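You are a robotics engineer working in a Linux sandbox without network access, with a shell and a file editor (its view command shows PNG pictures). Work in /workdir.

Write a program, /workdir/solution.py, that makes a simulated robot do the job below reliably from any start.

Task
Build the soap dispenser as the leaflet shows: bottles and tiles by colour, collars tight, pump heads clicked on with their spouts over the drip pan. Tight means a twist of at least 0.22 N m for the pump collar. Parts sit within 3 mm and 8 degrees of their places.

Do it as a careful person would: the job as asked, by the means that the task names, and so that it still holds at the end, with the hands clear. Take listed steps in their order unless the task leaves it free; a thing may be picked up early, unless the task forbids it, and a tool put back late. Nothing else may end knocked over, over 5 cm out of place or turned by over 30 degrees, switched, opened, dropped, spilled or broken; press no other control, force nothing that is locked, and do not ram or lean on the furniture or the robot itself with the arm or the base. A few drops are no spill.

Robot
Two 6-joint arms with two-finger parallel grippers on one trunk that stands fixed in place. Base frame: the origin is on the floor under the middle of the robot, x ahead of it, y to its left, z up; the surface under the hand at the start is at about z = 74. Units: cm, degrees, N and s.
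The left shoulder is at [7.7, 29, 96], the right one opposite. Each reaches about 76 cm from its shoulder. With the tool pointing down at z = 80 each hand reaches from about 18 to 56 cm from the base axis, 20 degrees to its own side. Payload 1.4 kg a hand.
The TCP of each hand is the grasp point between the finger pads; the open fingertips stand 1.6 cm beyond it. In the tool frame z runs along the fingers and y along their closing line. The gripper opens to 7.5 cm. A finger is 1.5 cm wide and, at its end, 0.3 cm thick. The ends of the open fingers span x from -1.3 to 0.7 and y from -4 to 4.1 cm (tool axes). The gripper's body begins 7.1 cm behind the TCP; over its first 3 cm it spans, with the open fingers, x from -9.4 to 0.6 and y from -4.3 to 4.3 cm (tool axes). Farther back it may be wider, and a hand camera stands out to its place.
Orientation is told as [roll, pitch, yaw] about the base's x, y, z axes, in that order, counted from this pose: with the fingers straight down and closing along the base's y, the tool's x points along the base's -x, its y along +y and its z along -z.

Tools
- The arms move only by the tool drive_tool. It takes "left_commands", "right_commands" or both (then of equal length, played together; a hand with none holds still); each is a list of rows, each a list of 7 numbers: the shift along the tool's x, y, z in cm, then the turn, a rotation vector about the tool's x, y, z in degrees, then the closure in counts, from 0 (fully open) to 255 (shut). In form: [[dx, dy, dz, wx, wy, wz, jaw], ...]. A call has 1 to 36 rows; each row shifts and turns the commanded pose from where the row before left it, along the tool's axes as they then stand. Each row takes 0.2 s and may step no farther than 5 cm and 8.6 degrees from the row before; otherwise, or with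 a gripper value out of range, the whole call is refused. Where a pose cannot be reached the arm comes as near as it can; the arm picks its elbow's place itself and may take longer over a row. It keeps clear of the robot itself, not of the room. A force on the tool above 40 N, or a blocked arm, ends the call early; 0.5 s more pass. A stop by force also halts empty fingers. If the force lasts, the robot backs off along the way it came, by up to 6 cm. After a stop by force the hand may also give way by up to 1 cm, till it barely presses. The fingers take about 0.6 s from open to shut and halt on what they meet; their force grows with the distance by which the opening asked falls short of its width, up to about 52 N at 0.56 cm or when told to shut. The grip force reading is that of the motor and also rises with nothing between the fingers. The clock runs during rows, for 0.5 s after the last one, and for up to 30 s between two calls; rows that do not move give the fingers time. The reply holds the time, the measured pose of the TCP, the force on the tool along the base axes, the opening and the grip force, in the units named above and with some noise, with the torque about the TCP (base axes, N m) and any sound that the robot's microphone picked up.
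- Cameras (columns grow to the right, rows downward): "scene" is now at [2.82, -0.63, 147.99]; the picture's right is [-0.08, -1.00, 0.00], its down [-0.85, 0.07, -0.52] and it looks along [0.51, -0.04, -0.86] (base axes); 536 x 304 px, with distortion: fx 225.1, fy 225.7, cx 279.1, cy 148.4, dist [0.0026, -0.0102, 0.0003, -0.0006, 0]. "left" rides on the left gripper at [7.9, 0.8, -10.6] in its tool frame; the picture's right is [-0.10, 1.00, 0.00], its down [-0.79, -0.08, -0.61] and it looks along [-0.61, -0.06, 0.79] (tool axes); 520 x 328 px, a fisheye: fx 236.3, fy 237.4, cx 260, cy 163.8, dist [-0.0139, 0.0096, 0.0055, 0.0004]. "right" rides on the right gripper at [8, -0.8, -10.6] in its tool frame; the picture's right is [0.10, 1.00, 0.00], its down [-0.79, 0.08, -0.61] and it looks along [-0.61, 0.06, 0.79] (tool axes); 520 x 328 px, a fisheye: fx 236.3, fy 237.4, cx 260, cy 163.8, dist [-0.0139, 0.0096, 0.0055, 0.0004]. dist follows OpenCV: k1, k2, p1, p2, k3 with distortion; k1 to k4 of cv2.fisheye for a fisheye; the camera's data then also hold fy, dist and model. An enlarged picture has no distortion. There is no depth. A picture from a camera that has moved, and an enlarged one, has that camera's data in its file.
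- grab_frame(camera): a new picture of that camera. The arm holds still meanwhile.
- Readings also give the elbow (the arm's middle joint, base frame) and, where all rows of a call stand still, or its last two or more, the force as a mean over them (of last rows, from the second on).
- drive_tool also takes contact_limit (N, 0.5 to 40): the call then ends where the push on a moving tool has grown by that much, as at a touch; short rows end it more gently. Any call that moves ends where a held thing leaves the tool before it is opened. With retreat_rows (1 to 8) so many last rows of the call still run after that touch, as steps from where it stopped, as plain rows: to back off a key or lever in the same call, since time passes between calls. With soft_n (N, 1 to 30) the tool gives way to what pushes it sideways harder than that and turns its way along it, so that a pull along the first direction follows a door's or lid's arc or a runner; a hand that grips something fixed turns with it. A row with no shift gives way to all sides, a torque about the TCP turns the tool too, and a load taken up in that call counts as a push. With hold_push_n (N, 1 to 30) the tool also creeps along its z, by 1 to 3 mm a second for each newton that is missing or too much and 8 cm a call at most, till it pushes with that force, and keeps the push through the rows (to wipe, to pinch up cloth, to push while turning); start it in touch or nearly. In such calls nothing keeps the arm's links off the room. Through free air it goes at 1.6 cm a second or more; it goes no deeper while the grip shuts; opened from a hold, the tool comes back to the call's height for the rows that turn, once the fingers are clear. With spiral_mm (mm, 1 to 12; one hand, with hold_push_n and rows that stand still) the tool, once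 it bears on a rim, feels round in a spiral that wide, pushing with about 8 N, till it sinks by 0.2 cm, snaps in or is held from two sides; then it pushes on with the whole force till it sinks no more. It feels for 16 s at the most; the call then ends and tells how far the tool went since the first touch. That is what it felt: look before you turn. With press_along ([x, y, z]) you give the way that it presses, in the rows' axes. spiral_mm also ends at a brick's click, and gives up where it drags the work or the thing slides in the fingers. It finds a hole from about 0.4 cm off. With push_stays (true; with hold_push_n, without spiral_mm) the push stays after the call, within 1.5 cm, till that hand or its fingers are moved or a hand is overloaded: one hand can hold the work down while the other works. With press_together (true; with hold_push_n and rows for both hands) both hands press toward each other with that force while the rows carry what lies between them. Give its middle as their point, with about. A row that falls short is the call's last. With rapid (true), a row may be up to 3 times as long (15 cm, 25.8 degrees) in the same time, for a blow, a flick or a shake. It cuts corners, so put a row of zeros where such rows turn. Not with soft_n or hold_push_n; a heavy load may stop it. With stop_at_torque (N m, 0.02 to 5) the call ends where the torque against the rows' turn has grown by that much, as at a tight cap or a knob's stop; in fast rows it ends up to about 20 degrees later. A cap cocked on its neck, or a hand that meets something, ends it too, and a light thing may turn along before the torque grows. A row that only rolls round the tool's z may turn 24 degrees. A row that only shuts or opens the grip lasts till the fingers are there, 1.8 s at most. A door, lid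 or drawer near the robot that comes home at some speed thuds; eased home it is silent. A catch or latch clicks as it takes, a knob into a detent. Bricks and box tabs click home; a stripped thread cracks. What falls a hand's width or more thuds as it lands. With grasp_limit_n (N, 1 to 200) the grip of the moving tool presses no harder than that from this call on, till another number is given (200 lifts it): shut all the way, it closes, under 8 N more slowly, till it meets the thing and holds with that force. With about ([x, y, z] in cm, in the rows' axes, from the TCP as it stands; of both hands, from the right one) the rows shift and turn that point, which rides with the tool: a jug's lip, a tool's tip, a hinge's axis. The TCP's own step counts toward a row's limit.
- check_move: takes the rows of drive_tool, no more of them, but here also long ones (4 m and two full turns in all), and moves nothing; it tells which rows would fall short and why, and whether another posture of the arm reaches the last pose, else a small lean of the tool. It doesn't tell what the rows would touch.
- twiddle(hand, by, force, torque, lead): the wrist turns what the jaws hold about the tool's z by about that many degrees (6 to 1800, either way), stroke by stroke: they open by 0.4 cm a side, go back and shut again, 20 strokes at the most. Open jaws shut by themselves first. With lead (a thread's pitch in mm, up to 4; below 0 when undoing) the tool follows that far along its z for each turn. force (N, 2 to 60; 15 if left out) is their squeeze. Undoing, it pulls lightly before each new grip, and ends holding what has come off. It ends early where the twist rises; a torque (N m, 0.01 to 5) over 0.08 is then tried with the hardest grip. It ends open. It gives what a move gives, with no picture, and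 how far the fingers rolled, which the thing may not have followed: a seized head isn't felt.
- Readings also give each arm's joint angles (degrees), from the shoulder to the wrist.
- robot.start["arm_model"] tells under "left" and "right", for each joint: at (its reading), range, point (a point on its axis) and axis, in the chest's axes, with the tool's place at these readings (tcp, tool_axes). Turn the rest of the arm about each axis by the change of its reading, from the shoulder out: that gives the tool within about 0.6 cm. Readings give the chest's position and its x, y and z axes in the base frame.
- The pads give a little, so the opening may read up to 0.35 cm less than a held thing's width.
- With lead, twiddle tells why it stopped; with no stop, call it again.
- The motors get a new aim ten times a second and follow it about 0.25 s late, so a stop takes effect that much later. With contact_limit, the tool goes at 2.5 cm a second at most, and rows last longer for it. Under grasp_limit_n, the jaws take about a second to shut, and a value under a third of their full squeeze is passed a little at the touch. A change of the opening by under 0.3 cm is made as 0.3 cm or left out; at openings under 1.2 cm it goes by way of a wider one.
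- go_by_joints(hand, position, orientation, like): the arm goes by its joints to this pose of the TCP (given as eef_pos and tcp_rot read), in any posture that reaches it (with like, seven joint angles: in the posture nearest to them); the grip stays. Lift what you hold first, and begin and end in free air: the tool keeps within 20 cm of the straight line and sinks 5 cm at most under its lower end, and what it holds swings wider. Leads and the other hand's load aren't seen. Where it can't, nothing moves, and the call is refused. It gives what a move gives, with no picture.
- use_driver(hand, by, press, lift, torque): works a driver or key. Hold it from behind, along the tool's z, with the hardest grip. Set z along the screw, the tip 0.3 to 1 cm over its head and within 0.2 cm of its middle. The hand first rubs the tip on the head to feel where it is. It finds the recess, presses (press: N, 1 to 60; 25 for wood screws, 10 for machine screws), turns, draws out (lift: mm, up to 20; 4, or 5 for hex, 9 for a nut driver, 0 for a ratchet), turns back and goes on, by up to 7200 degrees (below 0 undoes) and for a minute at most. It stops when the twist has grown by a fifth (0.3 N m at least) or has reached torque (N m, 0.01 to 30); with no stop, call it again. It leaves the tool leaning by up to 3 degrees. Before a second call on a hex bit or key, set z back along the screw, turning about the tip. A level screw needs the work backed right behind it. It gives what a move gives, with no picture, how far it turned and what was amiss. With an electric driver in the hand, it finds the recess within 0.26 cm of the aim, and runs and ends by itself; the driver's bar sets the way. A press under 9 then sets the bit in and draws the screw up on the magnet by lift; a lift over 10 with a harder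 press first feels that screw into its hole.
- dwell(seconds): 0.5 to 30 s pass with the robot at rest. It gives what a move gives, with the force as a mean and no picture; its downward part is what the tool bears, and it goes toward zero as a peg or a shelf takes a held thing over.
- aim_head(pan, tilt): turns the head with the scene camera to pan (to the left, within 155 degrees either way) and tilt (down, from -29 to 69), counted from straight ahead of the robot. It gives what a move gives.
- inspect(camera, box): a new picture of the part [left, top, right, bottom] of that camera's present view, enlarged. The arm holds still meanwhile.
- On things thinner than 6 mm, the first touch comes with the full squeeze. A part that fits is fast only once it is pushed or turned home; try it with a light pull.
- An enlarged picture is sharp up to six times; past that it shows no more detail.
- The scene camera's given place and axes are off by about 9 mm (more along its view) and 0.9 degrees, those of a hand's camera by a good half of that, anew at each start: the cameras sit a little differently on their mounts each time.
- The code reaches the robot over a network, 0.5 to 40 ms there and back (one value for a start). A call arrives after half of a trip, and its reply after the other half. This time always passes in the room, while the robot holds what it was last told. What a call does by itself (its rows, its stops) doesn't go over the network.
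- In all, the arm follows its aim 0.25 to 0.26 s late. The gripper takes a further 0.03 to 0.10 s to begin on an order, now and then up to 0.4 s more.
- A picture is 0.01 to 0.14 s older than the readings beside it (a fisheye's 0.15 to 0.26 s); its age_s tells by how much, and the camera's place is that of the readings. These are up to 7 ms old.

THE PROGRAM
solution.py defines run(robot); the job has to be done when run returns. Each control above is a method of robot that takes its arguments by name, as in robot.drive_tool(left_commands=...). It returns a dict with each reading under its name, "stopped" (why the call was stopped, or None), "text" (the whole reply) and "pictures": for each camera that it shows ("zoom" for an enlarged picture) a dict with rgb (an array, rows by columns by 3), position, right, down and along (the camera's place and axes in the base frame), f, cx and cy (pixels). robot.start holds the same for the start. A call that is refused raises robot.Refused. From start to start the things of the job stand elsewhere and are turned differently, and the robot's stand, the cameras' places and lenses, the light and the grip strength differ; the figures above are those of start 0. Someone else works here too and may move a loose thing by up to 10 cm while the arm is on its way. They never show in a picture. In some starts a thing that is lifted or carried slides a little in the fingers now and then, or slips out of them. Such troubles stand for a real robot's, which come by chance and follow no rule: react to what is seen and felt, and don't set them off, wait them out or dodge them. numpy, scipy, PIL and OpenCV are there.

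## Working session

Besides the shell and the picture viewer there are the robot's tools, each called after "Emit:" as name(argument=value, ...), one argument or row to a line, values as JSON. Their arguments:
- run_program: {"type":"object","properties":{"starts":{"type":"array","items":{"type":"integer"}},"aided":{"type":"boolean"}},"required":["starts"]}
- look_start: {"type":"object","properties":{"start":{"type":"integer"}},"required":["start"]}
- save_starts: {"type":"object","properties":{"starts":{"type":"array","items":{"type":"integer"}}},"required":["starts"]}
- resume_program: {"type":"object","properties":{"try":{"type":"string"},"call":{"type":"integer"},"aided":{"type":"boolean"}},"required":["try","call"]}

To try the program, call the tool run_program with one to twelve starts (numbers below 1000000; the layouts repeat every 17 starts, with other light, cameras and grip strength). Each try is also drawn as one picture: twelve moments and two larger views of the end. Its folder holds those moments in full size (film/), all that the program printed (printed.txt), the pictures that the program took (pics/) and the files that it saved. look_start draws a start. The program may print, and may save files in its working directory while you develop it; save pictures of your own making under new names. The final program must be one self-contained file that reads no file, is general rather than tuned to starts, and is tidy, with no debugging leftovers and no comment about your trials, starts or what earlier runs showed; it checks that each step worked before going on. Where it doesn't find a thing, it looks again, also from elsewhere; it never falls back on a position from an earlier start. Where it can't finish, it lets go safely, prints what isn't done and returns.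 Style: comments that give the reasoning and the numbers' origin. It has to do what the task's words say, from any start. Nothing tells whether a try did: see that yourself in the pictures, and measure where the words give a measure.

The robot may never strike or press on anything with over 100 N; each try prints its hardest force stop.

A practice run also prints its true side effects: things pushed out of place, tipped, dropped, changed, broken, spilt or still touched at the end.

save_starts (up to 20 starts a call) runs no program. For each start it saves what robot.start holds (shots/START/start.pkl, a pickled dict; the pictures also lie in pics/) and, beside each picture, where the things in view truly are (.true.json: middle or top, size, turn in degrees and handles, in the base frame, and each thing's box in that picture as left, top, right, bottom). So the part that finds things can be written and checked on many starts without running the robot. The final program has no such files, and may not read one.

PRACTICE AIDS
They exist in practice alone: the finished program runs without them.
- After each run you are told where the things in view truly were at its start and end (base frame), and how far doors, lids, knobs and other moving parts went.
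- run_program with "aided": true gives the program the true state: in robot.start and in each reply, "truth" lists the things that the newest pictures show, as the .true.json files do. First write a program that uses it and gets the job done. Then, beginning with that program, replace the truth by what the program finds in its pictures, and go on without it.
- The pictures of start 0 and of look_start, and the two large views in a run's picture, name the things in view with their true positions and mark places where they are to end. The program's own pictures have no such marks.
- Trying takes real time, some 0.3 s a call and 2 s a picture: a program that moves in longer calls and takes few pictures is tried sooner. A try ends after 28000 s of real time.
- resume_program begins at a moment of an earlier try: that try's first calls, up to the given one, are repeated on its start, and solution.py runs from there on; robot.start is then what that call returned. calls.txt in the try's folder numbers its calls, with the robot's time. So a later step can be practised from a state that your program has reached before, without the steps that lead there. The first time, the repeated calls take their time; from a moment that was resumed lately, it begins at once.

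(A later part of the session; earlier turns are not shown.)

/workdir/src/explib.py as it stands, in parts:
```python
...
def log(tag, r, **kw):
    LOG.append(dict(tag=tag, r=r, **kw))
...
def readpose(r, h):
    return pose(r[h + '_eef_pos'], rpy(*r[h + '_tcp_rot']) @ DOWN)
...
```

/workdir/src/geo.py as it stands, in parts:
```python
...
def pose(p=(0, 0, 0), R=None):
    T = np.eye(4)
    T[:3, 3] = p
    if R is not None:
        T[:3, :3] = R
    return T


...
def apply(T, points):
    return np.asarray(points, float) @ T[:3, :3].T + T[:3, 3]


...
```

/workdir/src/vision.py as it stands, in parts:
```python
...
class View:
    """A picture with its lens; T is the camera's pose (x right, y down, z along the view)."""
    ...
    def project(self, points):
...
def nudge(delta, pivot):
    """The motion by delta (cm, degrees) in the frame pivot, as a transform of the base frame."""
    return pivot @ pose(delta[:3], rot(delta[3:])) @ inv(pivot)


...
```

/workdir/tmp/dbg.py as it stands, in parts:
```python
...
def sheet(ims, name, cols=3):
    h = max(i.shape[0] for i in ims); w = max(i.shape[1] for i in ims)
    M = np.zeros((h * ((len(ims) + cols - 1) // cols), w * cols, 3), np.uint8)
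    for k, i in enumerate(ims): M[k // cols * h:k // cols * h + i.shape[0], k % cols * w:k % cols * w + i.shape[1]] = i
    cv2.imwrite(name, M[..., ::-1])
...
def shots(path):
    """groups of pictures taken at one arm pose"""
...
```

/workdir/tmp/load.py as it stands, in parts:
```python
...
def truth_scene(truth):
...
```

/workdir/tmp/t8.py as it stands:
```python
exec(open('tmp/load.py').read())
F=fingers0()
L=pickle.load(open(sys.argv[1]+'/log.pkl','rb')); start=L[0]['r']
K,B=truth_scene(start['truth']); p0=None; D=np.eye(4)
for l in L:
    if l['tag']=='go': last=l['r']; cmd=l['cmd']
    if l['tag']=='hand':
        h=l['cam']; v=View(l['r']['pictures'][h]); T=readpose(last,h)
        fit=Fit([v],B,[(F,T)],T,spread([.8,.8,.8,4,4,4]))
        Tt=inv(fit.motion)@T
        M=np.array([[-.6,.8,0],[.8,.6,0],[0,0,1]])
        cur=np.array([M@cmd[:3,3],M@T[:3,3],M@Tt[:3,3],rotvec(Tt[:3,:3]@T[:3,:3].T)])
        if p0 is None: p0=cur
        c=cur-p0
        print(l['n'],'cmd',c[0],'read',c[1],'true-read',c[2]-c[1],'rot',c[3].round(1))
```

```bash
cd /workdir; python3 tmp/t8.py runs/006_start6
```

```text
1 cmd [0. 0. 0.] read [0. 0. 0.] true-read [0. 0. 0.] rot [0. 0. 0.]
1 cmd [ 0.15 -0.    0.  ] read [ 0.14 -0.01 -0.01] true-read [-0.04 -0.01 -0.02] rot [-0.  0. -0.]
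1 cmd [ 0.3 -0.   0. ] read [ 0.29 -0.01 -0.07] true-read [-0.07 -0.01 -0.  ] rot [ 0. -0. -0.]
1 cmd [ 0.45 -0.    0.  ] read [ 0.44  0.04 -0.05] true-read [-0.05 -0.05 -0.12] rot [-0.1  0.  -0. ]
1 cmd [ 0.6 -0.   0. ] read [ 0.55  0.03 -0.08] true-read [-0.03 -0.   -0.04] rot [-0. -0.  0.]
1 cmd [ 0.75 -0.    0.  ] read [ 0.6  -0.07 -0.19] true-read [-0.04  0.   -0.04] rot [-0.  -0.   0.1]
1 cmd [ 0.9 -0.   0. ] read [ 0.89 -0.1  -0.21] true-read [-0.08  0.04 -0.01] rot [-0.  -0.1  0. ]
1 cmd [ 1.05 -0.    0.  ] read [ 0.96 -0.09 -0.24] true-read [-0.04 -0.01 -0.04] rot [-0. -0.  0.]
1 cmd [ 0.9 -0.   0. ] read [ 0.92 -0.07 -0.23] true-read [-0.   -0.   -0.03] rot [-0.1 -0.   0.1]
1 cmd [ 0.75 -0.    0.  ] read [ 0.77 -0.02 -0.15] true-read [ 0.14  0.01 -0.03] rot [-0.1 -0.   0.2]
1 cmd [ 0.6 -0.   0. ] read [ 0.6   0.01 -0.11] true-read [ 0.3   0.01 -0.04] rot [-0.1 -0.   0.3]
1 cmd [ 0.45 -0.    0.  ] read [ 0.49  0.04 -0.07] true-read [ 0.21 -0.   -0.02] rot [-0.1 -0.   0.3]
1 cmd [ 0.3 -0.   0. ] read [ 0.37  0.04 -0.12] true-read [ 0.22 -0.02 -0.03] rot [-0.  -0.   0.3]
1 cmd [ 0.15 -0.    0.  ] read [ 0.17  0.09 -0.1 ] true-read [ 0.25 -0.01  0.  ] rot [-0.1 -0.   0.2]
1 cmd [0. 0. 0.] read [ 0.03  0.05 -0.07] true-read [ 0.25  0.02 -0.02] rot [-0.1  0.   0.2]
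1 cmd [ 0.15 -0.    0.  ] read [ 0.13  0.03 -0.16] true-read [ 0.15 -0.   -0.01] rot [-0.  -0.   0.1]
1 cmd [ 0.3 -0.   0. ] read [ 0.27  0.01 -0.17] true-read [ 0.01 -0.03 -0.07] rot [-0.1  0.   0. ]
1 cmd [ 0.45 -0.    0.  ] read [ 0.36  0.04 -0.17] true-read [-0.08 -0.03 -0.01] rot [-0.1 -0.  -0. ]
1 cmd [ 0.6 -0.   0. ] read [ 0.51  0.02 -0.17] true-read [-0.02 -0.01 -0.05] rot [-0. -0.  0.]
1 cmd [ 0.75 -0.    0.  ] read [ 0.66  0.03 -0.17] true-read [-0.02 -0.02 -0.05] rot [-0. -0.  0.]
1 cmd [ 0.9 -0.   0. ] read [ 0.81  0.05 -0.15] true-read [-0.02 -0.02 -0.05] rot [-0.1 -0.   0. ]
1 cmd [ 1.05 -0.    0.  ] read [ 1.04  0.   -0.18] true-read [-0.09 -0.01 -0.06] rot [-0.1 -0.   0. ]
1 cmd [ 0.65 -0.    0.  ] read [ 0.64  0.05 -0.15] true-read [ 0.27 -0.04 -0.07] rot [-0.1 -0.   0.3]
2 cmd [ 0.65 -0.   -2.  ] read [ 0.59 -0.08 -2.12] true-read [ 0.16 -0.    0.2 ] rot [-0.  -0.1  0.2]
2 cmd [ 0.65 -0.    0.  ] read [ 0.58  0.03 -0.28] true-read [ 0.11  0.   -0.3 ] rot [-0.1  0.   0.2]
8 cmd [ 0.65 -0.   -2.  ] read [ 0.53 -0.06 -2.09] true-read [ 0.15 -0.04 -0.01] rot [-0.  -0.1  0.2]
8 cmd [ 0.65 -0.    0.  ] read [ 0.55 -0.08 -0.41] true-read [ 0.16 -0.02 -0.1 ] rot [-0.1  0.   0.2]
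1 cmd [ 2.65 -0.    0.  ] read [ 2.53 -0.01 -0.14] true-read [-0.55  0.03 -0.05] rot [-0.2 -0.1 -0. ]
1 cmd [ 0.65 -0.    0.  ] read [ 0.53 -0.06 -0.19] true-read [ 0.62 -0.01 -0.05] rot [-0.  -0.1  0.3]
5 cmd [ 2.65 -0.    0.  ] read [ 2.59 -0.08 -0.14] true-read [-0.21  0.06  0.01] rot [-0.1 -0.1  0.1]
5 cmd [ 0.65 -0.    0.  ] read [ 0.58  0.04 -0.16] true-read [ 0.3  -0.02 -0.02] rot [-0.1 -0.   0.2]
15 cmd [ 2.65 -0.    0.  ] read [ 2.65  0.07 -0.17] true-read [-0.14  0.01 -0.07] rot [-0.2 -0.1  0. ]
15 cmd [ 0.65 -0.    0.  ] read [ 0.56 -0.   -0.18] true-read [ 0.2  -0.   -0.03] rot [-0.1 -0.   0.3]
1 cmd [0.65 0.15 0.  ] read [ 0.58  0.16 -0.12] true-read [ 0.19 -0.14 -0.1 ] rot [-0.1  0.1  0.3]
1 cmd [0.65 0.3  0.  ] read [ 0.51  0.24 -0.16] true-read [ 0.23 -0.09  0.  ] rot [-0.1 -0.   0.2]
1 cmd [0.65 0.45 0.  ] read [ 0.57  0.33 -0.15] true-read [0.15 0.02 0.06] rot [-0.  -0.1  0.2]
1 cmd [0.65 0.6  0.  ] read [ 0.6   0.58 -0.06] true-read [ 0.13 -0.06 -0.01] rot [-0.1 -0.   0.2]
1 cmd [0.65 0.45 0.  ] read [ 0.57  0.48 -0.12] true-read [ 0.17 -0.03 -0.06] rot [-0.1 -0.   0.2]
1 cmd [0.65 0.3  0.  ] read [ 0.58  0.24 -0.27] true-read [ 0.18 -0.01 -0.06] rot [-0.1  0.   0.2]
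1 cmd [0.65 0.15 0.  ] read [ 0.6   0.11 -0.27] true-read [ 0.14 -0.02 -0.09] rot [-0.   0.   0.2]
1 cmd [ 0.65 -0.    0.  ] read [ 0.56 -0.1  -0.27] true-read [ 0.15 -0.01 -0.08] rot [-0.1 -0.   0.3]
1 cmd [ 0.65 -0.    0.15] read [ 0.6  -0.08 -0.08] true-read [ 0.16 -0.03 -0.22] rot [-0.1  0.1  0.2]
1 cmd [ 0.65 -0.    0.3 ] read [ 0.58 -0.07 -0.03] true-read [ 0.16 -0.03 -0.09] rot [-0.1  0.   0.2]
1 cmd [ 0.65 -0.    0.45] read [ 0.56 -0.06  0.14] true-read [ 0.18 -0.   -0.08] rot [-0.1  0.   0.2]
1 cmd [ 0.65 -0.    0.3 ] read [ 0.54 -0.06  0.11] true-read [ 0.18  0.   -0.04] rot [-0.1  0.   0.2]
1 cmd [ 0.65 -0.    0.15] read [ 0.54 -0.08  0.04] true-read [ 0.21 -0.02 -0.04] rot [-0.1 -0.   0.2]
1 cmd [ 0.65 -0.    0.  ] read [ 0.52 -0.1  -0.1 ] true-read [ 0.21 -0.   -0.05] rot [-0.1 -0.   0.2]
```

```bash
cd /workdir
cat > tmp/t9.py <<'E'
exec(open('tmp/load.py').read())
L=pickle.load(open('runs/005_start5/log.pkl','rb'))
ims=[]
for l in L:
    if l['tag']=='jaw': last=l['r']
    if l['tag']=='fing' and l['cam']=='left':
        v=View(l['r']['pictures']['zoom']); T=readpose(last,'left'); w=last['left_width']; im=v.rgb.copy()
        im=(255*(im/255.)**0.6).astype(np.uint8)
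        for s in(-1,1):
            for x,z in((0,0),(0,1.6),(0.7,1.6),(-1.3,1.6),(0.7,0),(0.7,-3),(-1.3,0)):
                u=v.project(apply(T,[x,s*w/2,z])); cv2.circle(im,(int(u[0]),int(u[1])),2,(255,0,0) if x==0 else (0,255,0),-1)
        ims.append(im)
S=[s for s in shots('runs/004_start10/log.pkl') if s['cam']=='scene'][-1]
v=View(S['pics'][-1]); T=readpose(S['r'],'left'); K=pose((39.5,-10,74.9)); D=nudge(np.array([0.66,0.66,-0.07,0.09,0.43,0.75]),K)
im=v.rgb.copy()
for x,z in((0,0),(0,1.6),(0.7,1.6),(-1.3,1.6),(0.7,0),(0.7,-7),(-9,-7),(7.9,-10.6)):
    u=v.project(apply(D@T,[x,0,z])); cv2.circle(im,(int(u[0]),int(u[1])),2,(255,0,0) if x==0 else (0,255,0),-1)
sheet([ims[0],ims[2],ims[4],cv2.resize(im[:,200:460],None,fx=1.7,fy=1.7)],'tmp/a.png',4)
E
python3 tmp/t9.py
```

```text
(no output)
```

View /workdir/tmp/a.png

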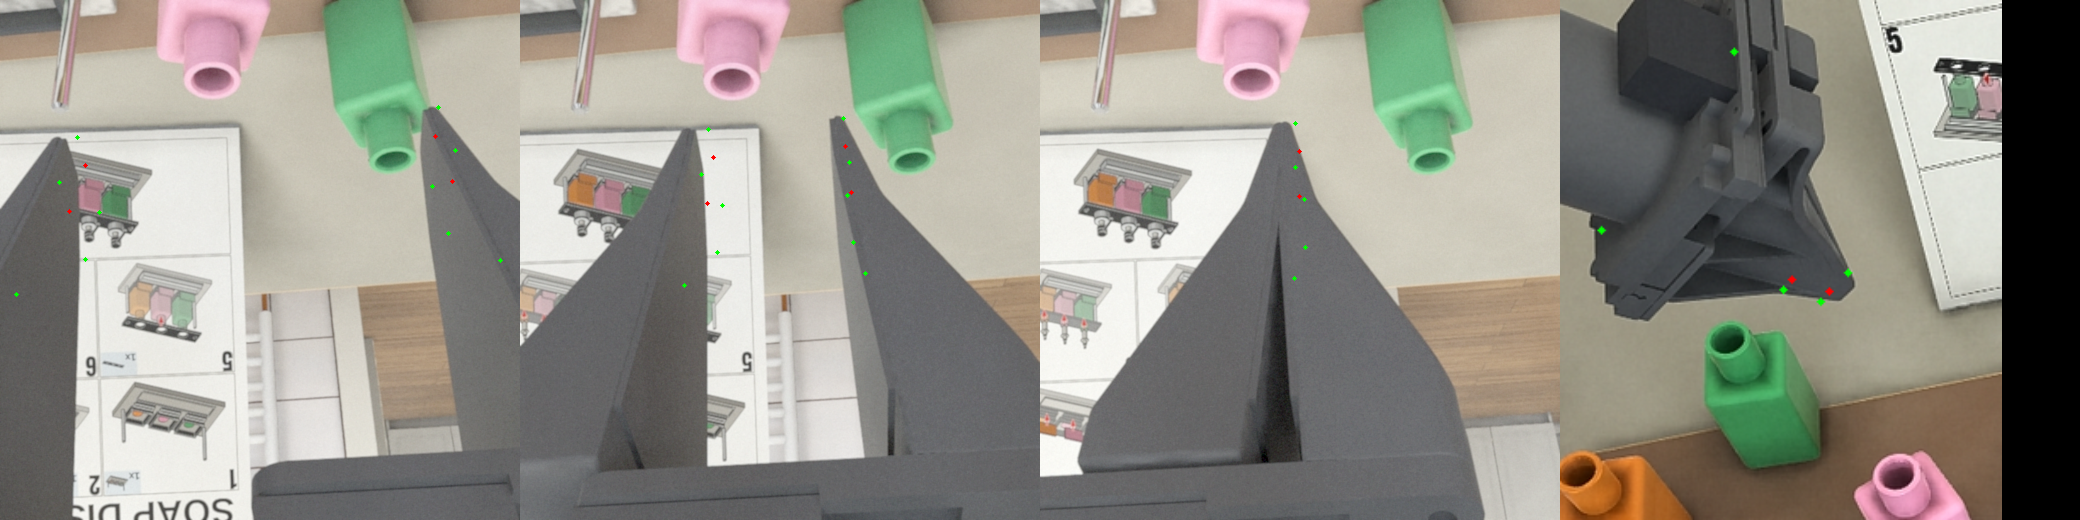

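```bash
cd /workdir && ls -la . src tmp runs && cat mk.sh
```

```text
.:
total 52
drwxr-xr-x  8 agent agent 4096 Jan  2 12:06 .
drwxr-xr-x 22 root  root  4096 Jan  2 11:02 ..
-rwxr-xr-x  1 agent agent   42 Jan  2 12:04 mk.sh
-rw-r--r--  1 agent agent  525 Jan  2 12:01 mont.py
drwxr-xr-x  2 agent agent 4096 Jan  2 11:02 pics
drwxr-xr-x  9 agent agent 4096 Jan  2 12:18 runs
drwxr-xr-x 19 agent agent 4096 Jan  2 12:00 shots
-rw-r--r--  1 agent agent 6416 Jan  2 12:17 solution.py
drwxr-xr-x  2 agent agent 4096 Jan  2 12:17 src
drwxr-xr-x  3 agent agent 4096 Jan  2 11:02 start0
drwxr-xr-x  2 agent agent 4096 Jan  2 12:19 tmp

runs:
total 36
drwxr-xr-x 9 agent agent 4096 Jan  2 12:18 .
drwxr-xr-x 8 agent agent 4096 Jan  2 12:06 ..
drwxr-xr-x 4 agent agent 4096 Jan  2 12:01 002_start0
drwxr-xr-x 4 agent agent 4096 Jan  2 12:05 003_start10
drwxr-xr-x 4 agent agent 4096 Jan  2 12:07 004_start10
drwxr-xr-x 4 agent agent 4096 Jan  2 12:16 005_start5
drwxr-xr-x 4 agent agent 4096 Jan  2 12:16 005_start6
drwxr-xr-x 4 agent agent 4096 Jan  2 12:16 005_start9
drwxr-xr-x 4 agent agent 4096 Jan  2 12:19 006_start6

src:
total 40
drwxr-xr-x 2 agent agent  4096 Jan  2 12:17 .
drwxr-xr-x 8 agent agent  4096 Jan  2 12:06 ..
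-rw-r--r-- 1 agent agent  2778 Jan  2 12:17 explib.py
-rw-r--r-- 1 agent agent  2661 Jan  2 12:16 geo.py
-rw-r--r-- 1 agent agent  4758 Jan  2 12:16 model.py
-rw-r--r-- 1 agent agent 15948 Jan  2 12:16 vision.py

tmp:
total 7016
drwxr-xr-x 2 agent agent    4096 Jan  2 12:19 .
drwxr-xr-x 8 agent agent    4096 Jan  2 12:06 ..
-rw-r--r-- 1 agent agent    5249 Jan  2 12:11 G0.pkl
-rw-r--r-- 1 agent agent    5267 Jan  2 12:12 G1.pkl
-rw-r--r-- 1 agent agent    5267 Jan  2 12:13 G2-0.5.pkl
-rw-r--r-- 1 agent agent    5267 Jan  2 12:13 G20.pkl
-rw-r--r-- 1 agent agent 1425186 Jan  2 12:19 a.png
-rw-r--r-- 1 agent agent  823963 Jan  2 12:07 b.png
-rw-r--r-- 1 agent agent    3392 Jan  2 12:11 ba.py
-rw-r--r-- 1 agent agent 1598191 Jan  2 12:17 cal5.pkl
-rw-r--r-- 1 agent agent 1598192 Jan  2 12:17 cal6.pkl
-rw-r--r-- 1 agent agent 1598186 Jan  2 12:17 cal9.pkl
-rw-r--r-- 1 agent agent    1494 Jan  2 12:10 dbg.py
-rw-r--r-- 1 agent agent    1331 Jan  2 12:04 e1.py
-rw-r--r-- 1 agent agent    2513 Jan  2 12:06 e2.py
-rw-r--r-- 1 agent agent    1712 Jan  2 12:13 e3.py
-rw-r--r-- 1 agent agent     977 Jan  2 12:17 e4.py
-rw-r--r-- 1 agent agent    1230 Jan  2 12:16 load.py
-rw-r--r-- 1 agent agent    1729 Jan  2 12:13 o.txt
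-rw-r--r-- 1 agent agent     928 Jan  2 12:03 reach.py
-rw-r--r-- 1 agent agent    1954 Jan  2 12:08 rect.py
-rw-r--r-- 1 agent agent    1300 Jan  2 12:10 shapes.py
-rw-r--r-- 1 agent agent    2241 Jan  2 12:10 t1.py
-rw-r--r-- 1 agent agent    4730 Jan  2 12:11 t2.py
-rw-r--r-- 1 agent agent    1021 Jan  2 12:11 t3.py
-rw-r--r-- 1 agent agent     484 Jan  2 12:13 t4.py
-rw-r--r-- 1 agent agent     853 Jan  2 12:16 t5.py
-rw-r--r-- 1 agent agent     418 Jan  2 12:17 t6.py
-rw-r--r-- 1 agent agent    1572 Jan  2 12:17 t7.py
-rw-r--r-- 1 agent agent     680 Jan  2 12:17 t8.py
-rw-r--r-- 1 agent agent    1106 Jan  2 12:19 t9.py
#!/bin/sh
cat "$@" > /workdir/solution.py
```

```bash
cd /workdir && cat src/geo.py src/vision.py
```

```text
import math
import numpy as np
import cv2
from scipy.spatial import ConvexHull



DOWN = np.diag([-1.0, 1.0, -1.0])


def rot(vector_deg):
    """Rotation matrix of a rotation vector in degrees."""
    return cv2.Rodrigues(np.radians(np.asarray(vector_deg, float)).reshape(3, 1))[0]


def rotvec(R):
    """Rotation vector (degrees) of a rotation matrix."""
    w = np.array([R[2, 1] - R[1, 2], R[0, 2] - R[2, 0], R[1, 0] - R[0, 1]]) / 2
    s, c = np.linalg.norm(w), (np.trace(R) - 1) / 2
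    if s < 1e-6 and c < 0:
        return np.degrees(cv2.Rodrigues(np.ascontiguousarray(R))[0].ravel())
    return np.degrees(w * (math.atan2(s, c) / s if s > 1e-9 else 1.0))


def rpy(roll, pitch, yaw):
    return rot([0, 0, yaw]) @ rot([0, pitch, 0]) @ rot([roll, 0, 0])


def pose(p=(0, 0, 0), R=None):
    T = np.eye(4)
    T[:3, 3] = p
    if R is not None:
        T[:3, :3] = R
    return T


def inv(T):
    return pose(-T[:3, :3].T @ T[:3, 3], T[:3, :3].T)


def apply(T, points):
    return np.asarray(points, float) @ T[:3, :3].T + T[:3, 3]


def tool(p, yaw=0.0, tilt=0.0, lean=0.0):
    return pose(p, rpy(lean, -tilt, yaw) @ DOWN)


class Chain:
    JOINTS = (0, 1, 3, 4, 5, 6)

    def __init__(self, model, chest):
        pick = lambda key: np.array([model[key][j] for j in self.JOINTS], float)
        self.at, self.range = pick('at'), pick('range')
        self.point = apply(chest, pick('point'))
        axis = pick('axis') @ chest[:3, :3].T
        self.axis = axis / np.linalg.norm(axis, axis=1)[:, None]
        u, _, vt = np.linalg.svd(np.array(model['tool_axes'], float).T)
        self.home = chest @ pose(model['tcp'], u @ vt)

    def frames(self, q):
        T = np.eye(4)
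        points, axes = np.empty((6, 3)), np.empty((6, 3))
        for j in range(6):
            points[j], axes[j] = apply(T, self.point[j]), T[:3, :3] @ self.axis[j]
            R = rot(self.axis[j] * (q[j] - self.at[j]))
            T = T @ pose(self.point[j] - R @ self.point[j], R)
        return T @ self.home, points, axes

    def fk(self, q):
        return self.frames(q)[0]

    def ik(self, T, q, steps=40):
        q = np.array(q, float)
        for _ in range(steps):
            F, points, axes = self.frames(q)
            e = np.r_[T[:3, 3] - F[:3, 3], 0.3 * rotvec(T[:3, :3] @ F[:3, :3].T)]
            miss = np.linalg.norm(e)
            if miss < 0.01:
                break
            J = np.vstack([np.radians(np.cross(axes, F[:3, 3] - points)).T, 0.3 * axes.T])
            dq = np.linalg.solve(J.T @ J + 2e-4 * np.eye(6), J.T @ e)
            q = np.clip(q + dq * min(1, 20 / (np.abs(dq).max() + 1e-9)), *self.range.T)
        return q, miss


# ----------------------------------------------------------------------------
# Seeing: solids are projected into pictures and moved until their outlines fit
# ----------------------------------------------------------------------------

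# Typical colours (RGB). Only ratios across an edge are used, so exposure and colour cast drop
# out. None stands for a look that cannot be foretold (mirrors, holes, the room).
PAINTS = dict(other=None, chrome=None, mat=(140, 102, 74), table=(165, 158, 136),
              marble=(190, 188, 180), dark=(56, 56, 58), green=(55, 150, 80), pink=(225, 135, 175),
              orange=(230, 130, 48), white=(205, 205, 205), wood=(205, 172, 110),
              steel=(165, 165, 165))
PAINT = {name: i for i, name in enumerate(PAINTS)}
# How much a surface's brightness and its two colour ratios vary with shading (logarithms).
SHADING = np.array([0.35, 0.09, 0.09])


def tint(rgb):
    """Brightness, red/green and blue/green as logarithms; the 12 calms the grain in the dark."""
    c = np.log(np.asarray(rgb, np.float32) + 12)
    return np.stack([c.mean(-1), c[..., 0] - c[..., 1], c[..., 2] - c[..., 1]], -1)


TINTS = np.array([tint(c) if c else [np.nan] * 3 for c in PAINTS.values()])


class Solid:
    """A convex solid, with points spread along its edges. A mute one only hides things."""

    def __init__(self, corners, paint, mute=False, spacing=0.25):
        self.corners = np.asarray(corners, float)
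        self.paint, self.mute = PAINT[paint], mute
        hull = ConvexHull(self.corners)
        faces = hull.equations
        self.planes = np.unique(faces.round(6), axis=0)
        self.middle = (self.corners.min(0) + self.corners.max(0)) / 2
        self.radius = np.linalg.norm(self.corners - self.middle, axis=1).max()
        f, k = np.nonzero(hull.neighbors > np.arange(len(faces))[:, None])
        g = hull.neighbors[f, k]
        bent = (faces[f, :3] * faces[g, :3]).sum(1) < 0.99999
        f, g, k = f[bent], g[bent], k[bent]
        a, b = hull.simplices[f, (k + 1) % 3], hull.simplices[f, (k + 2) % 3]
        length = np.linalg.norm(self.corners[b] - self.corners[a], axis=1)
        count = np.maximum(1, (length / spacing).round().astype(int))
        edge = np.repeat(np.arange(len(a)), count)
        self.share = (np.concatenate([np.arange(n) for n in count]) + 0.5) / count[edge]
        self.ends = a[edge], b[edge]
        step = self.corners[b[edge]] - self.corners[a[edge]]
        self.points = self.corners[a[edge]] + self.share[:, None] * step
        self.tangents = step / length[edge, None]
        self.lengths = (length / count)[edge]
        self.normals = faces[f[edge], :3], faces[g[edge], :3]

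    def hit(self, eye, rays):
        """How far along each unit ray the solid is met (inf for a miss)."""
        depth = np.full(len(rays), np.inf)
        to = self.middle - eye
        near = np.nonzero(to @ to - np.maximum(rays @ to, 0) ** 2 < self.radius ** 2)[0]
        if len(near):
            slope = rays[near] @ self.planes[:, :3].T
            slope[np.abs(slope) < 1e-9] = 1e-9
            t = -(self.planes[:, :3] @ eye + self.planes[:, 3]) / slope
            enter = np.where(slope < 0, t, -np.inf).max(1)
            leave = np.where(slope > 0, t, np.inf).min(1)
            depth[near] = np.where((enter < leave) & (enter > 0), enter, np.inf)
        return depth


def cast(bodies, eye, rays):
    """Distance to, paint of and number of the first body (solids, pose) along each ray."""
    depth = np.full(len(rays), np.inf)
    paint, owner = np.zeros(len(rays), int), np.full(len(rays), -1)
    for n, (solids, T) in enumerate(bodies):
        local_eye, local_rays = apply(inv(T), eye), rays @ T[:3, :3]
        for solid in solids:
            d = solid.hit(local_eye, local_rays)
            first = d < depth
            depth[first], paint[first], owner[first] = d[first], solid.paint, n
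    return depth, paint, owner


class View:
    """A picture with its lens; T is the camera's pose (x right, y down, z along the view)."""

    def __init__(self, picture, T=None):
        self.rgb = np.ascontiguousarray(picture['rgb'])
        self.image = cv2.GaussianBlur(self.rgb.astype(np.float32), (0, 0), 0.7)
        u, _, vt = np.linalg.svd(np.array([picture[k] for k in ('right', 'down', 'along')], float).T)
        self.T = pose(picture['position'], u @ vt) if T is None else T
        self.focal = np.array([picture['f'], picture.get('fy', picture['f'])], float)
        self.centre = np.array([picture['cx'], picture['cy']], float) - 0.5  # to pixel middles
        self.fisheye = picture.get('model') == 'fisheye'
        self.dist = np.array(picture.get('dist', np.zeros(5)), float)
        self.size = np.array(self.rgb.shape[1::-1])

    def project(self, points):
        P = apply(inv(self.T), points)
        k = self.dist
        if self.fisheye:
            r = np.hypot(P[..., 0], P[..., 1]) + 1e-9
            t = np.arctan2(r, P[..., 2])
            t = t * (1 + t ** 2 * (k[0] + t ** 2 * (k[1] + t ** 2 * (k[2] + t ** 2 * k[3]))))
            return P[..., :2] * (t / r)[..., None] * self.focal + self.centre
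        x, y = np.moveaxis(P[..., :2] / np.maximum(P[..., 2:], 1e-3), -1, 0)
        r2 = np.minimum(x * x + y * y, 2.5)
        gain = 1 + r2 * (k[0] + r2 * (k[1] + r2 * k[4]))
        xy = np.stack([x * gain + 2 * k[2] * x * y + k[3] * (r2 + 2 * x * x),
                       y * gain + 2 * k[3] * x * y + k[2] * (r2 + 2 * y * y)], -1)
        return xy * self.focal + self.centre

    def rays(self, pixels):
        """Unit directions (base frame) through pixels."""
        xy = (np.asarray(pixels, float).reshape(-1, 2) - self.centre) / self.focal
        k = self.dist
        if self.fisheye:
            t = bent = np.linalg.norm(xy, axis=1) + 1e-9
            for _ in range(8):
                t = bent / (1 + t ** 2 * (k[0] + t ** 2 * (k[1] + t ** 2 * (k[2] + t ** 2 * k[3]))))
            d = np.c_[xy * (np.sin(t) / bent)[:, None], np.cos(t)]
        else:
            if k.any():
                xy = cv2.undistortPoints(xy[:, None], np.eye(3), k)[:, 0]
            d = np.c_[xy, np.ones(len(xy))]
        return (d / np.linalg.norm(d, axis=1)[:, None]) @ self.T[:3, :3].T

    def shows(self, pixels, margin=3):
        inside = ((pixels > margin) & (pixels < self.size - 1 - margin)).all(-1)
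        if self.fisheye:  # the picture is black outside a circle as wide as itself
            inside &= np.linalg.norm(pixels - self.centre, axis=-1) < self.size[0] / 2 - 12
        return inside


def outline(view, bodies, others, gap=5.0):
    """The points, about gap pixels apart, at which the bodies should show an edge in the view."""
    eye, parts = view.T[:3, 3], []
    for n, (solids, T) in enumerate(bodies):
        local_eye = apply(inv(T), eye)
        for m, s in enumerate(solids):
            if s.mute:
                continue
            sight = s.points - local_eye
            a, b = ((normal * sight).sum(1) for normal in s.normals)
            rim = np.nonzero(a * b < 0)[0]
            out = (s.normals[0][rim] * np.abs(b[rim, None]) + s.normals[1][rim] * np.abs(a[rim, None]))
            parts.append(np.c_[apply(T, s.points[rim]), s.tangents[rim] @ T[:3, :3].T,
                               out @ T[:3, :3].T, s.lengths[rim],
                               np.tile([s.paint, n, m], (len(rim), 1)), rim])
    rows = np.vstack(parts)
    rows = rows[view.shows(view.project(rows[:, :3]))]
    P, out = rows[:, :3], rows[:, 6:9] / np.linalg.norm(rows[:, 6:9], axis=1)[:, None]
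    uv = view.project(P)
    along = (view.project(P + 0.01 * rows[:, 3:6]) - uv) / 0.01
    span = np.linalg.norm(along, axis=1) + 1e-9
    across = np.c_[along[:, 1], -along[:, 0]] / span[:, None]
    across *= np.sign(((view.project(P + 0.01 * out) - uv) * across).sum(1))[:, None]
    # Thin the points out where they crowd in the picture.
    run = np.floor(np.cumsum(np.minimum(span * rows[:, 9] / gap, 1)))
    keep = np.diff(run, prepend=0) > 0
    rows, uv, across = rows[keep], uv[keep], across[keep]
    n = len(rows)
    if n:
        probes = np.vstack([uv - 0.3 * across, uv - 2 * across, uv + 0.7 * across, uv + 2.5 * across])
        depth, paint, owner = (a.reshape(4, n) for a in cast(bodies + others, eye, view.rays(probes)))
        distance = np.linalg.norm(rows[:, :3] - eye, axis=1)
        own = rows[:, 10].astype(int)
        keep = ((paint[0] == own) & (paint[1] == own) & (owner[0] == rows[:, 11]) & (paint[2] != own)
                & (paint[2] == paint[3]) & (depth[0] > distance - 0.6) & (depth[2] > distance - 0.25))
        rows, uv, across, beyond = rows[keep], uv[keep], across[keep], paint[2][keep]
    else:
        beyond = np.zeros(0, int)
    return dict(points=rows[:, :3], uv=uv, across=across, paint=rows[:, 10].astype(int),
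                beyond=beyond, body=rows[:, 11].astype(int), source=rows[:, 12:].astype(int))


def edge_marks(view, edges, reach):
    """For each outline point and each pixel step across it (-reach..reach): how well the picture
    shows the expected edge there (0..1), and that edge's exact offset."""
    steps = np.arange(-reach - 3, reach + 4, dtype=np.float32)
    line = edges['uv'][:, None] + steps[:, None] * edges['across'][:, None]
    side = edges['across'][:, None, ::-1] * [1, -1]
    colour = sum(cv2.remap(view.image, (line + k * side).astype(np.float32), None, cv2.INTER_LINEAR,
                           borderMode=cv2.BORDER_REPLICATE) for k in (-1.5, 0, 1.5)) / 3
    slope = np.linalg.norm(colour[:, 2:] - colour[:, :-2], axis=2)
    before, here, after = slope[:, 1:-3], slope[:, 2:-2], slope[:, 3:-1]
    peak = (here >= before) & (here > after) & view.shows(line[:, 3:-3])
    offset = steps[3:-3] + np.clip(0.5 * (after - before) / (2 * here - before - after + 1e-6), -0.5, 0.5)
    tints = tint(colour)
    inner, outer = tints[:, 1:-5], tints[:, 5:-1]
    expected = TINTS[edges['beyond']] - TINTS[edges['paint']]
    contrast = ((expected / SHADING) ** 2).sum(1)
    known = np.nan_to_num(contrast) > 2
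    weights = np.nan_to_num(expected / SHADING ** 2 / np.maximum(contrast, 1e-6)[:, None])
    right_way = np.clip((((outer - inner) * weights[:, None]).sum(2) - 0.1) / 0.35, 0, 1)
    # The inner side should have about the solid's own colour, whatever lies beyond it.
    unlike = np.nan_to_num(np.linalg.norm((inner - TINTS[edges['paint']][:, None]) / [1.3, 0.4, 0.4], axis=2))
    strength = np.clip((here - 4) / 14, 0, 1) * np.clip(2 - 1.2 * unlike, 0.15, 1)
    return peak * strength * np.where(known[:, None], right_way, 0.7), offset


def nudge(delta, pivot):
    """The motion by delta (cm, degrees) in the frame pivot, as a transform of the base frame."""
    return pivot @ pose(delta[:3], rot(delta[3:])) @ inv(pivot)


def sensitivity(view, edges, pivot):
    """Pixels that each outline point moves across its edge per unit of nudge."""
    return np.stack([((view.project(apply(nudge(0.01 * unit, pivot), edges['points'])) - edges['uv'])
                      * edges['across']).sum(1) / 0.01 for unit in np.eye(6)], 1)


def spread(sigma):
    return np.diag(np.asarray(sigma, float) ** 2)


class Fit:
    """Moves bodies as one until their outlines lie on the views' edges.

    prior is the covariance of that motion in the frame pivot. Results: motion; cov; support, the
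    share of the expected outline that is there (also by body); count, the points it rests on.
    """
    # Edges are good to half a pixel, but neighbours err alike: more than 80 points add nothing.
    PIXEL_ERROR, USEFUL_POINTS = 0.5, 80

    def __init__(self, views, bodies, others, pivot, prior, rounds=3, tries=3000):
        self.pivot, self.delta, self.cov = pivot, np.zeros(6), prior
        self.support, self.count, self.by_body = 0.0, 0, np.zeros(len(bodies))
        self.firmness = np.linalg.inv(prior + 1e-10 * np.eye(6))
        for n in range(rounds):
            moved = [(solids, self.motion @ T) for solids, T in bodies]
            seen = [(v, outline(v, moved, others)) for v in views]
            self.seen = seen = [(v, e) for v, e in seen if len(e['uv'])]
            if sum(len(e['uv']) for _, e in seen) < 8:
                self.support, self.count, self.cov = 0.0, 0, prior
                return
            J = np.vstack([sensitivity(v, e, self.motion @ pivot) for v, e in seen])
            scatter = np.percentile(np.sqrt(np.einsum('ij,jk,ik->i', J, prior, J)), 85)
            reach = int(np.clip(3 * scatter + 3, 5, (60, 12, 5)[min(n, 2)]))
            marks, offsets = (np.vstack(x) for x in zip(*(edge_marks(v, e, reach) for v, e in seen)))
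            starts = self.search(J, marks, prior, tries) if n == 0 else [np.zeros(6)]
            widths = (3, 2, 1.4, 1, 1) if n < 2 else (1.2, 1, 0.8, 0.8)
            best = max((self.settle(J, marks, offsets, step, widths) for step in starts),
                       key=lambda result: result[0])
            _, step, self.cov, self.found = best
            self.delta = self.delta + step
        body = np.concatenate([e['body'] for _, e in seen])
        self.support, self.count = self.found.mean(), int(self.found.sum())
        self.expected = np.bincount(body, minlength=len(bodies))
        self.by_body = np.bincount(body, self.found, len(bodies)) / np.maximum(self.expected, 1)

    @property
    def motion(self):
        return nudge(self.delta, self.pivot)

    def search(self, J, marks, prior, tries):
        """Good starting motions: random ones are scored, and the best are varied ever less."""
        rng = np.random.default_rng(0)
        some = rng.permutation(len(J))[:300]
        J, marks = J[some].astype(np.float32), marks[some].astype(np.float32)
        reach = marks.shape[1] // 2
        root = np.linalg.cholesky(prior + 1e-10 * np.eye(6))
        # Later rounds vary each direction by about the same number of pixels.
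        stiffness = J.T @ J / len(J)
        pool = np.vstack([np.zeros(6), rng.standard_normal((tries, 6)) @ root.T])
        for width in (max(reach / 8, 2.5), max(reach / 14, 2), 2, 1.5):
            blurred = np.zeros((len(J), 2 * reach + 3), np.float32)
            for k in range(-int(2 * width), int(2 * width) + 1):
                lo, hi = max(0, k), 2 * reach + 1 + min(0, k)
                part = blurred[:, 1 + lo:1 + hi]
                np.maximum(part, marks[:, lo - k:hi - k] * math.exp(-0.5 * (k / width) ** 2), out=part)
            where = np.clip(np.rint(pool.astype(np.float32) @ J.T) + reach + 1, 0, 2 * reach + 2)
            score = blurred[np.arange(len(J)), where.astype(int)].mean(1)
            score -= 0.004 * np.einsum('ij,jk,ik->i', pool, self.firmness, pool)
            best = pool[np.argsort(-score)[:40]]
            vary = np.linalg.cholesky(np.linalg.inv(3 * self.firmness + 3 * stiffness / width ** 2))
            pool = np.repeat(best, tries // 80, axis=0)
            pool = np.vstack([best, pool + rng.standard_normal(pool.shape) @ vary.T])
        return [np.zeros(6), *best[[0, 3, 10, 25, 39]]]

    def settle(self, J, marks, offsets, step, widths):
        """Least squares on the likeliest edge near each point, with ever less tolerance."""
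        rows = np.arange(len(J))
        for width in widths:
            miss = offsets - (J @ step)[:, None]
            likely = marks / (1 + (miss / (1.5 * width)) ** 2) ** 2
            pick = likely.argmax(1)
            w = likely[rows, pick]
            scale = min(1, self.USEFUL_POINTS / (w.sum() + 1e-9)) / self.PIXEL_ERROR ** 2
            cov = np.linalg.inv(self.firmness + scale * (J.T * w) @ J)
            step = cov @ (scale * (J.T * w) @ offsets[rows, pick] - self.firmness @ self.delta)
        total = self.delta + step
        found = (marks * (np.abs(offsets - (J @ step)[:, None]) < 1.5)).max(1) > 0.2
        self.residual, self.weight = offsets[rows, pick] - J @ step, w
        return w.mean() - 0.004 * total @ self.firmness @ total, step, cov, found
```

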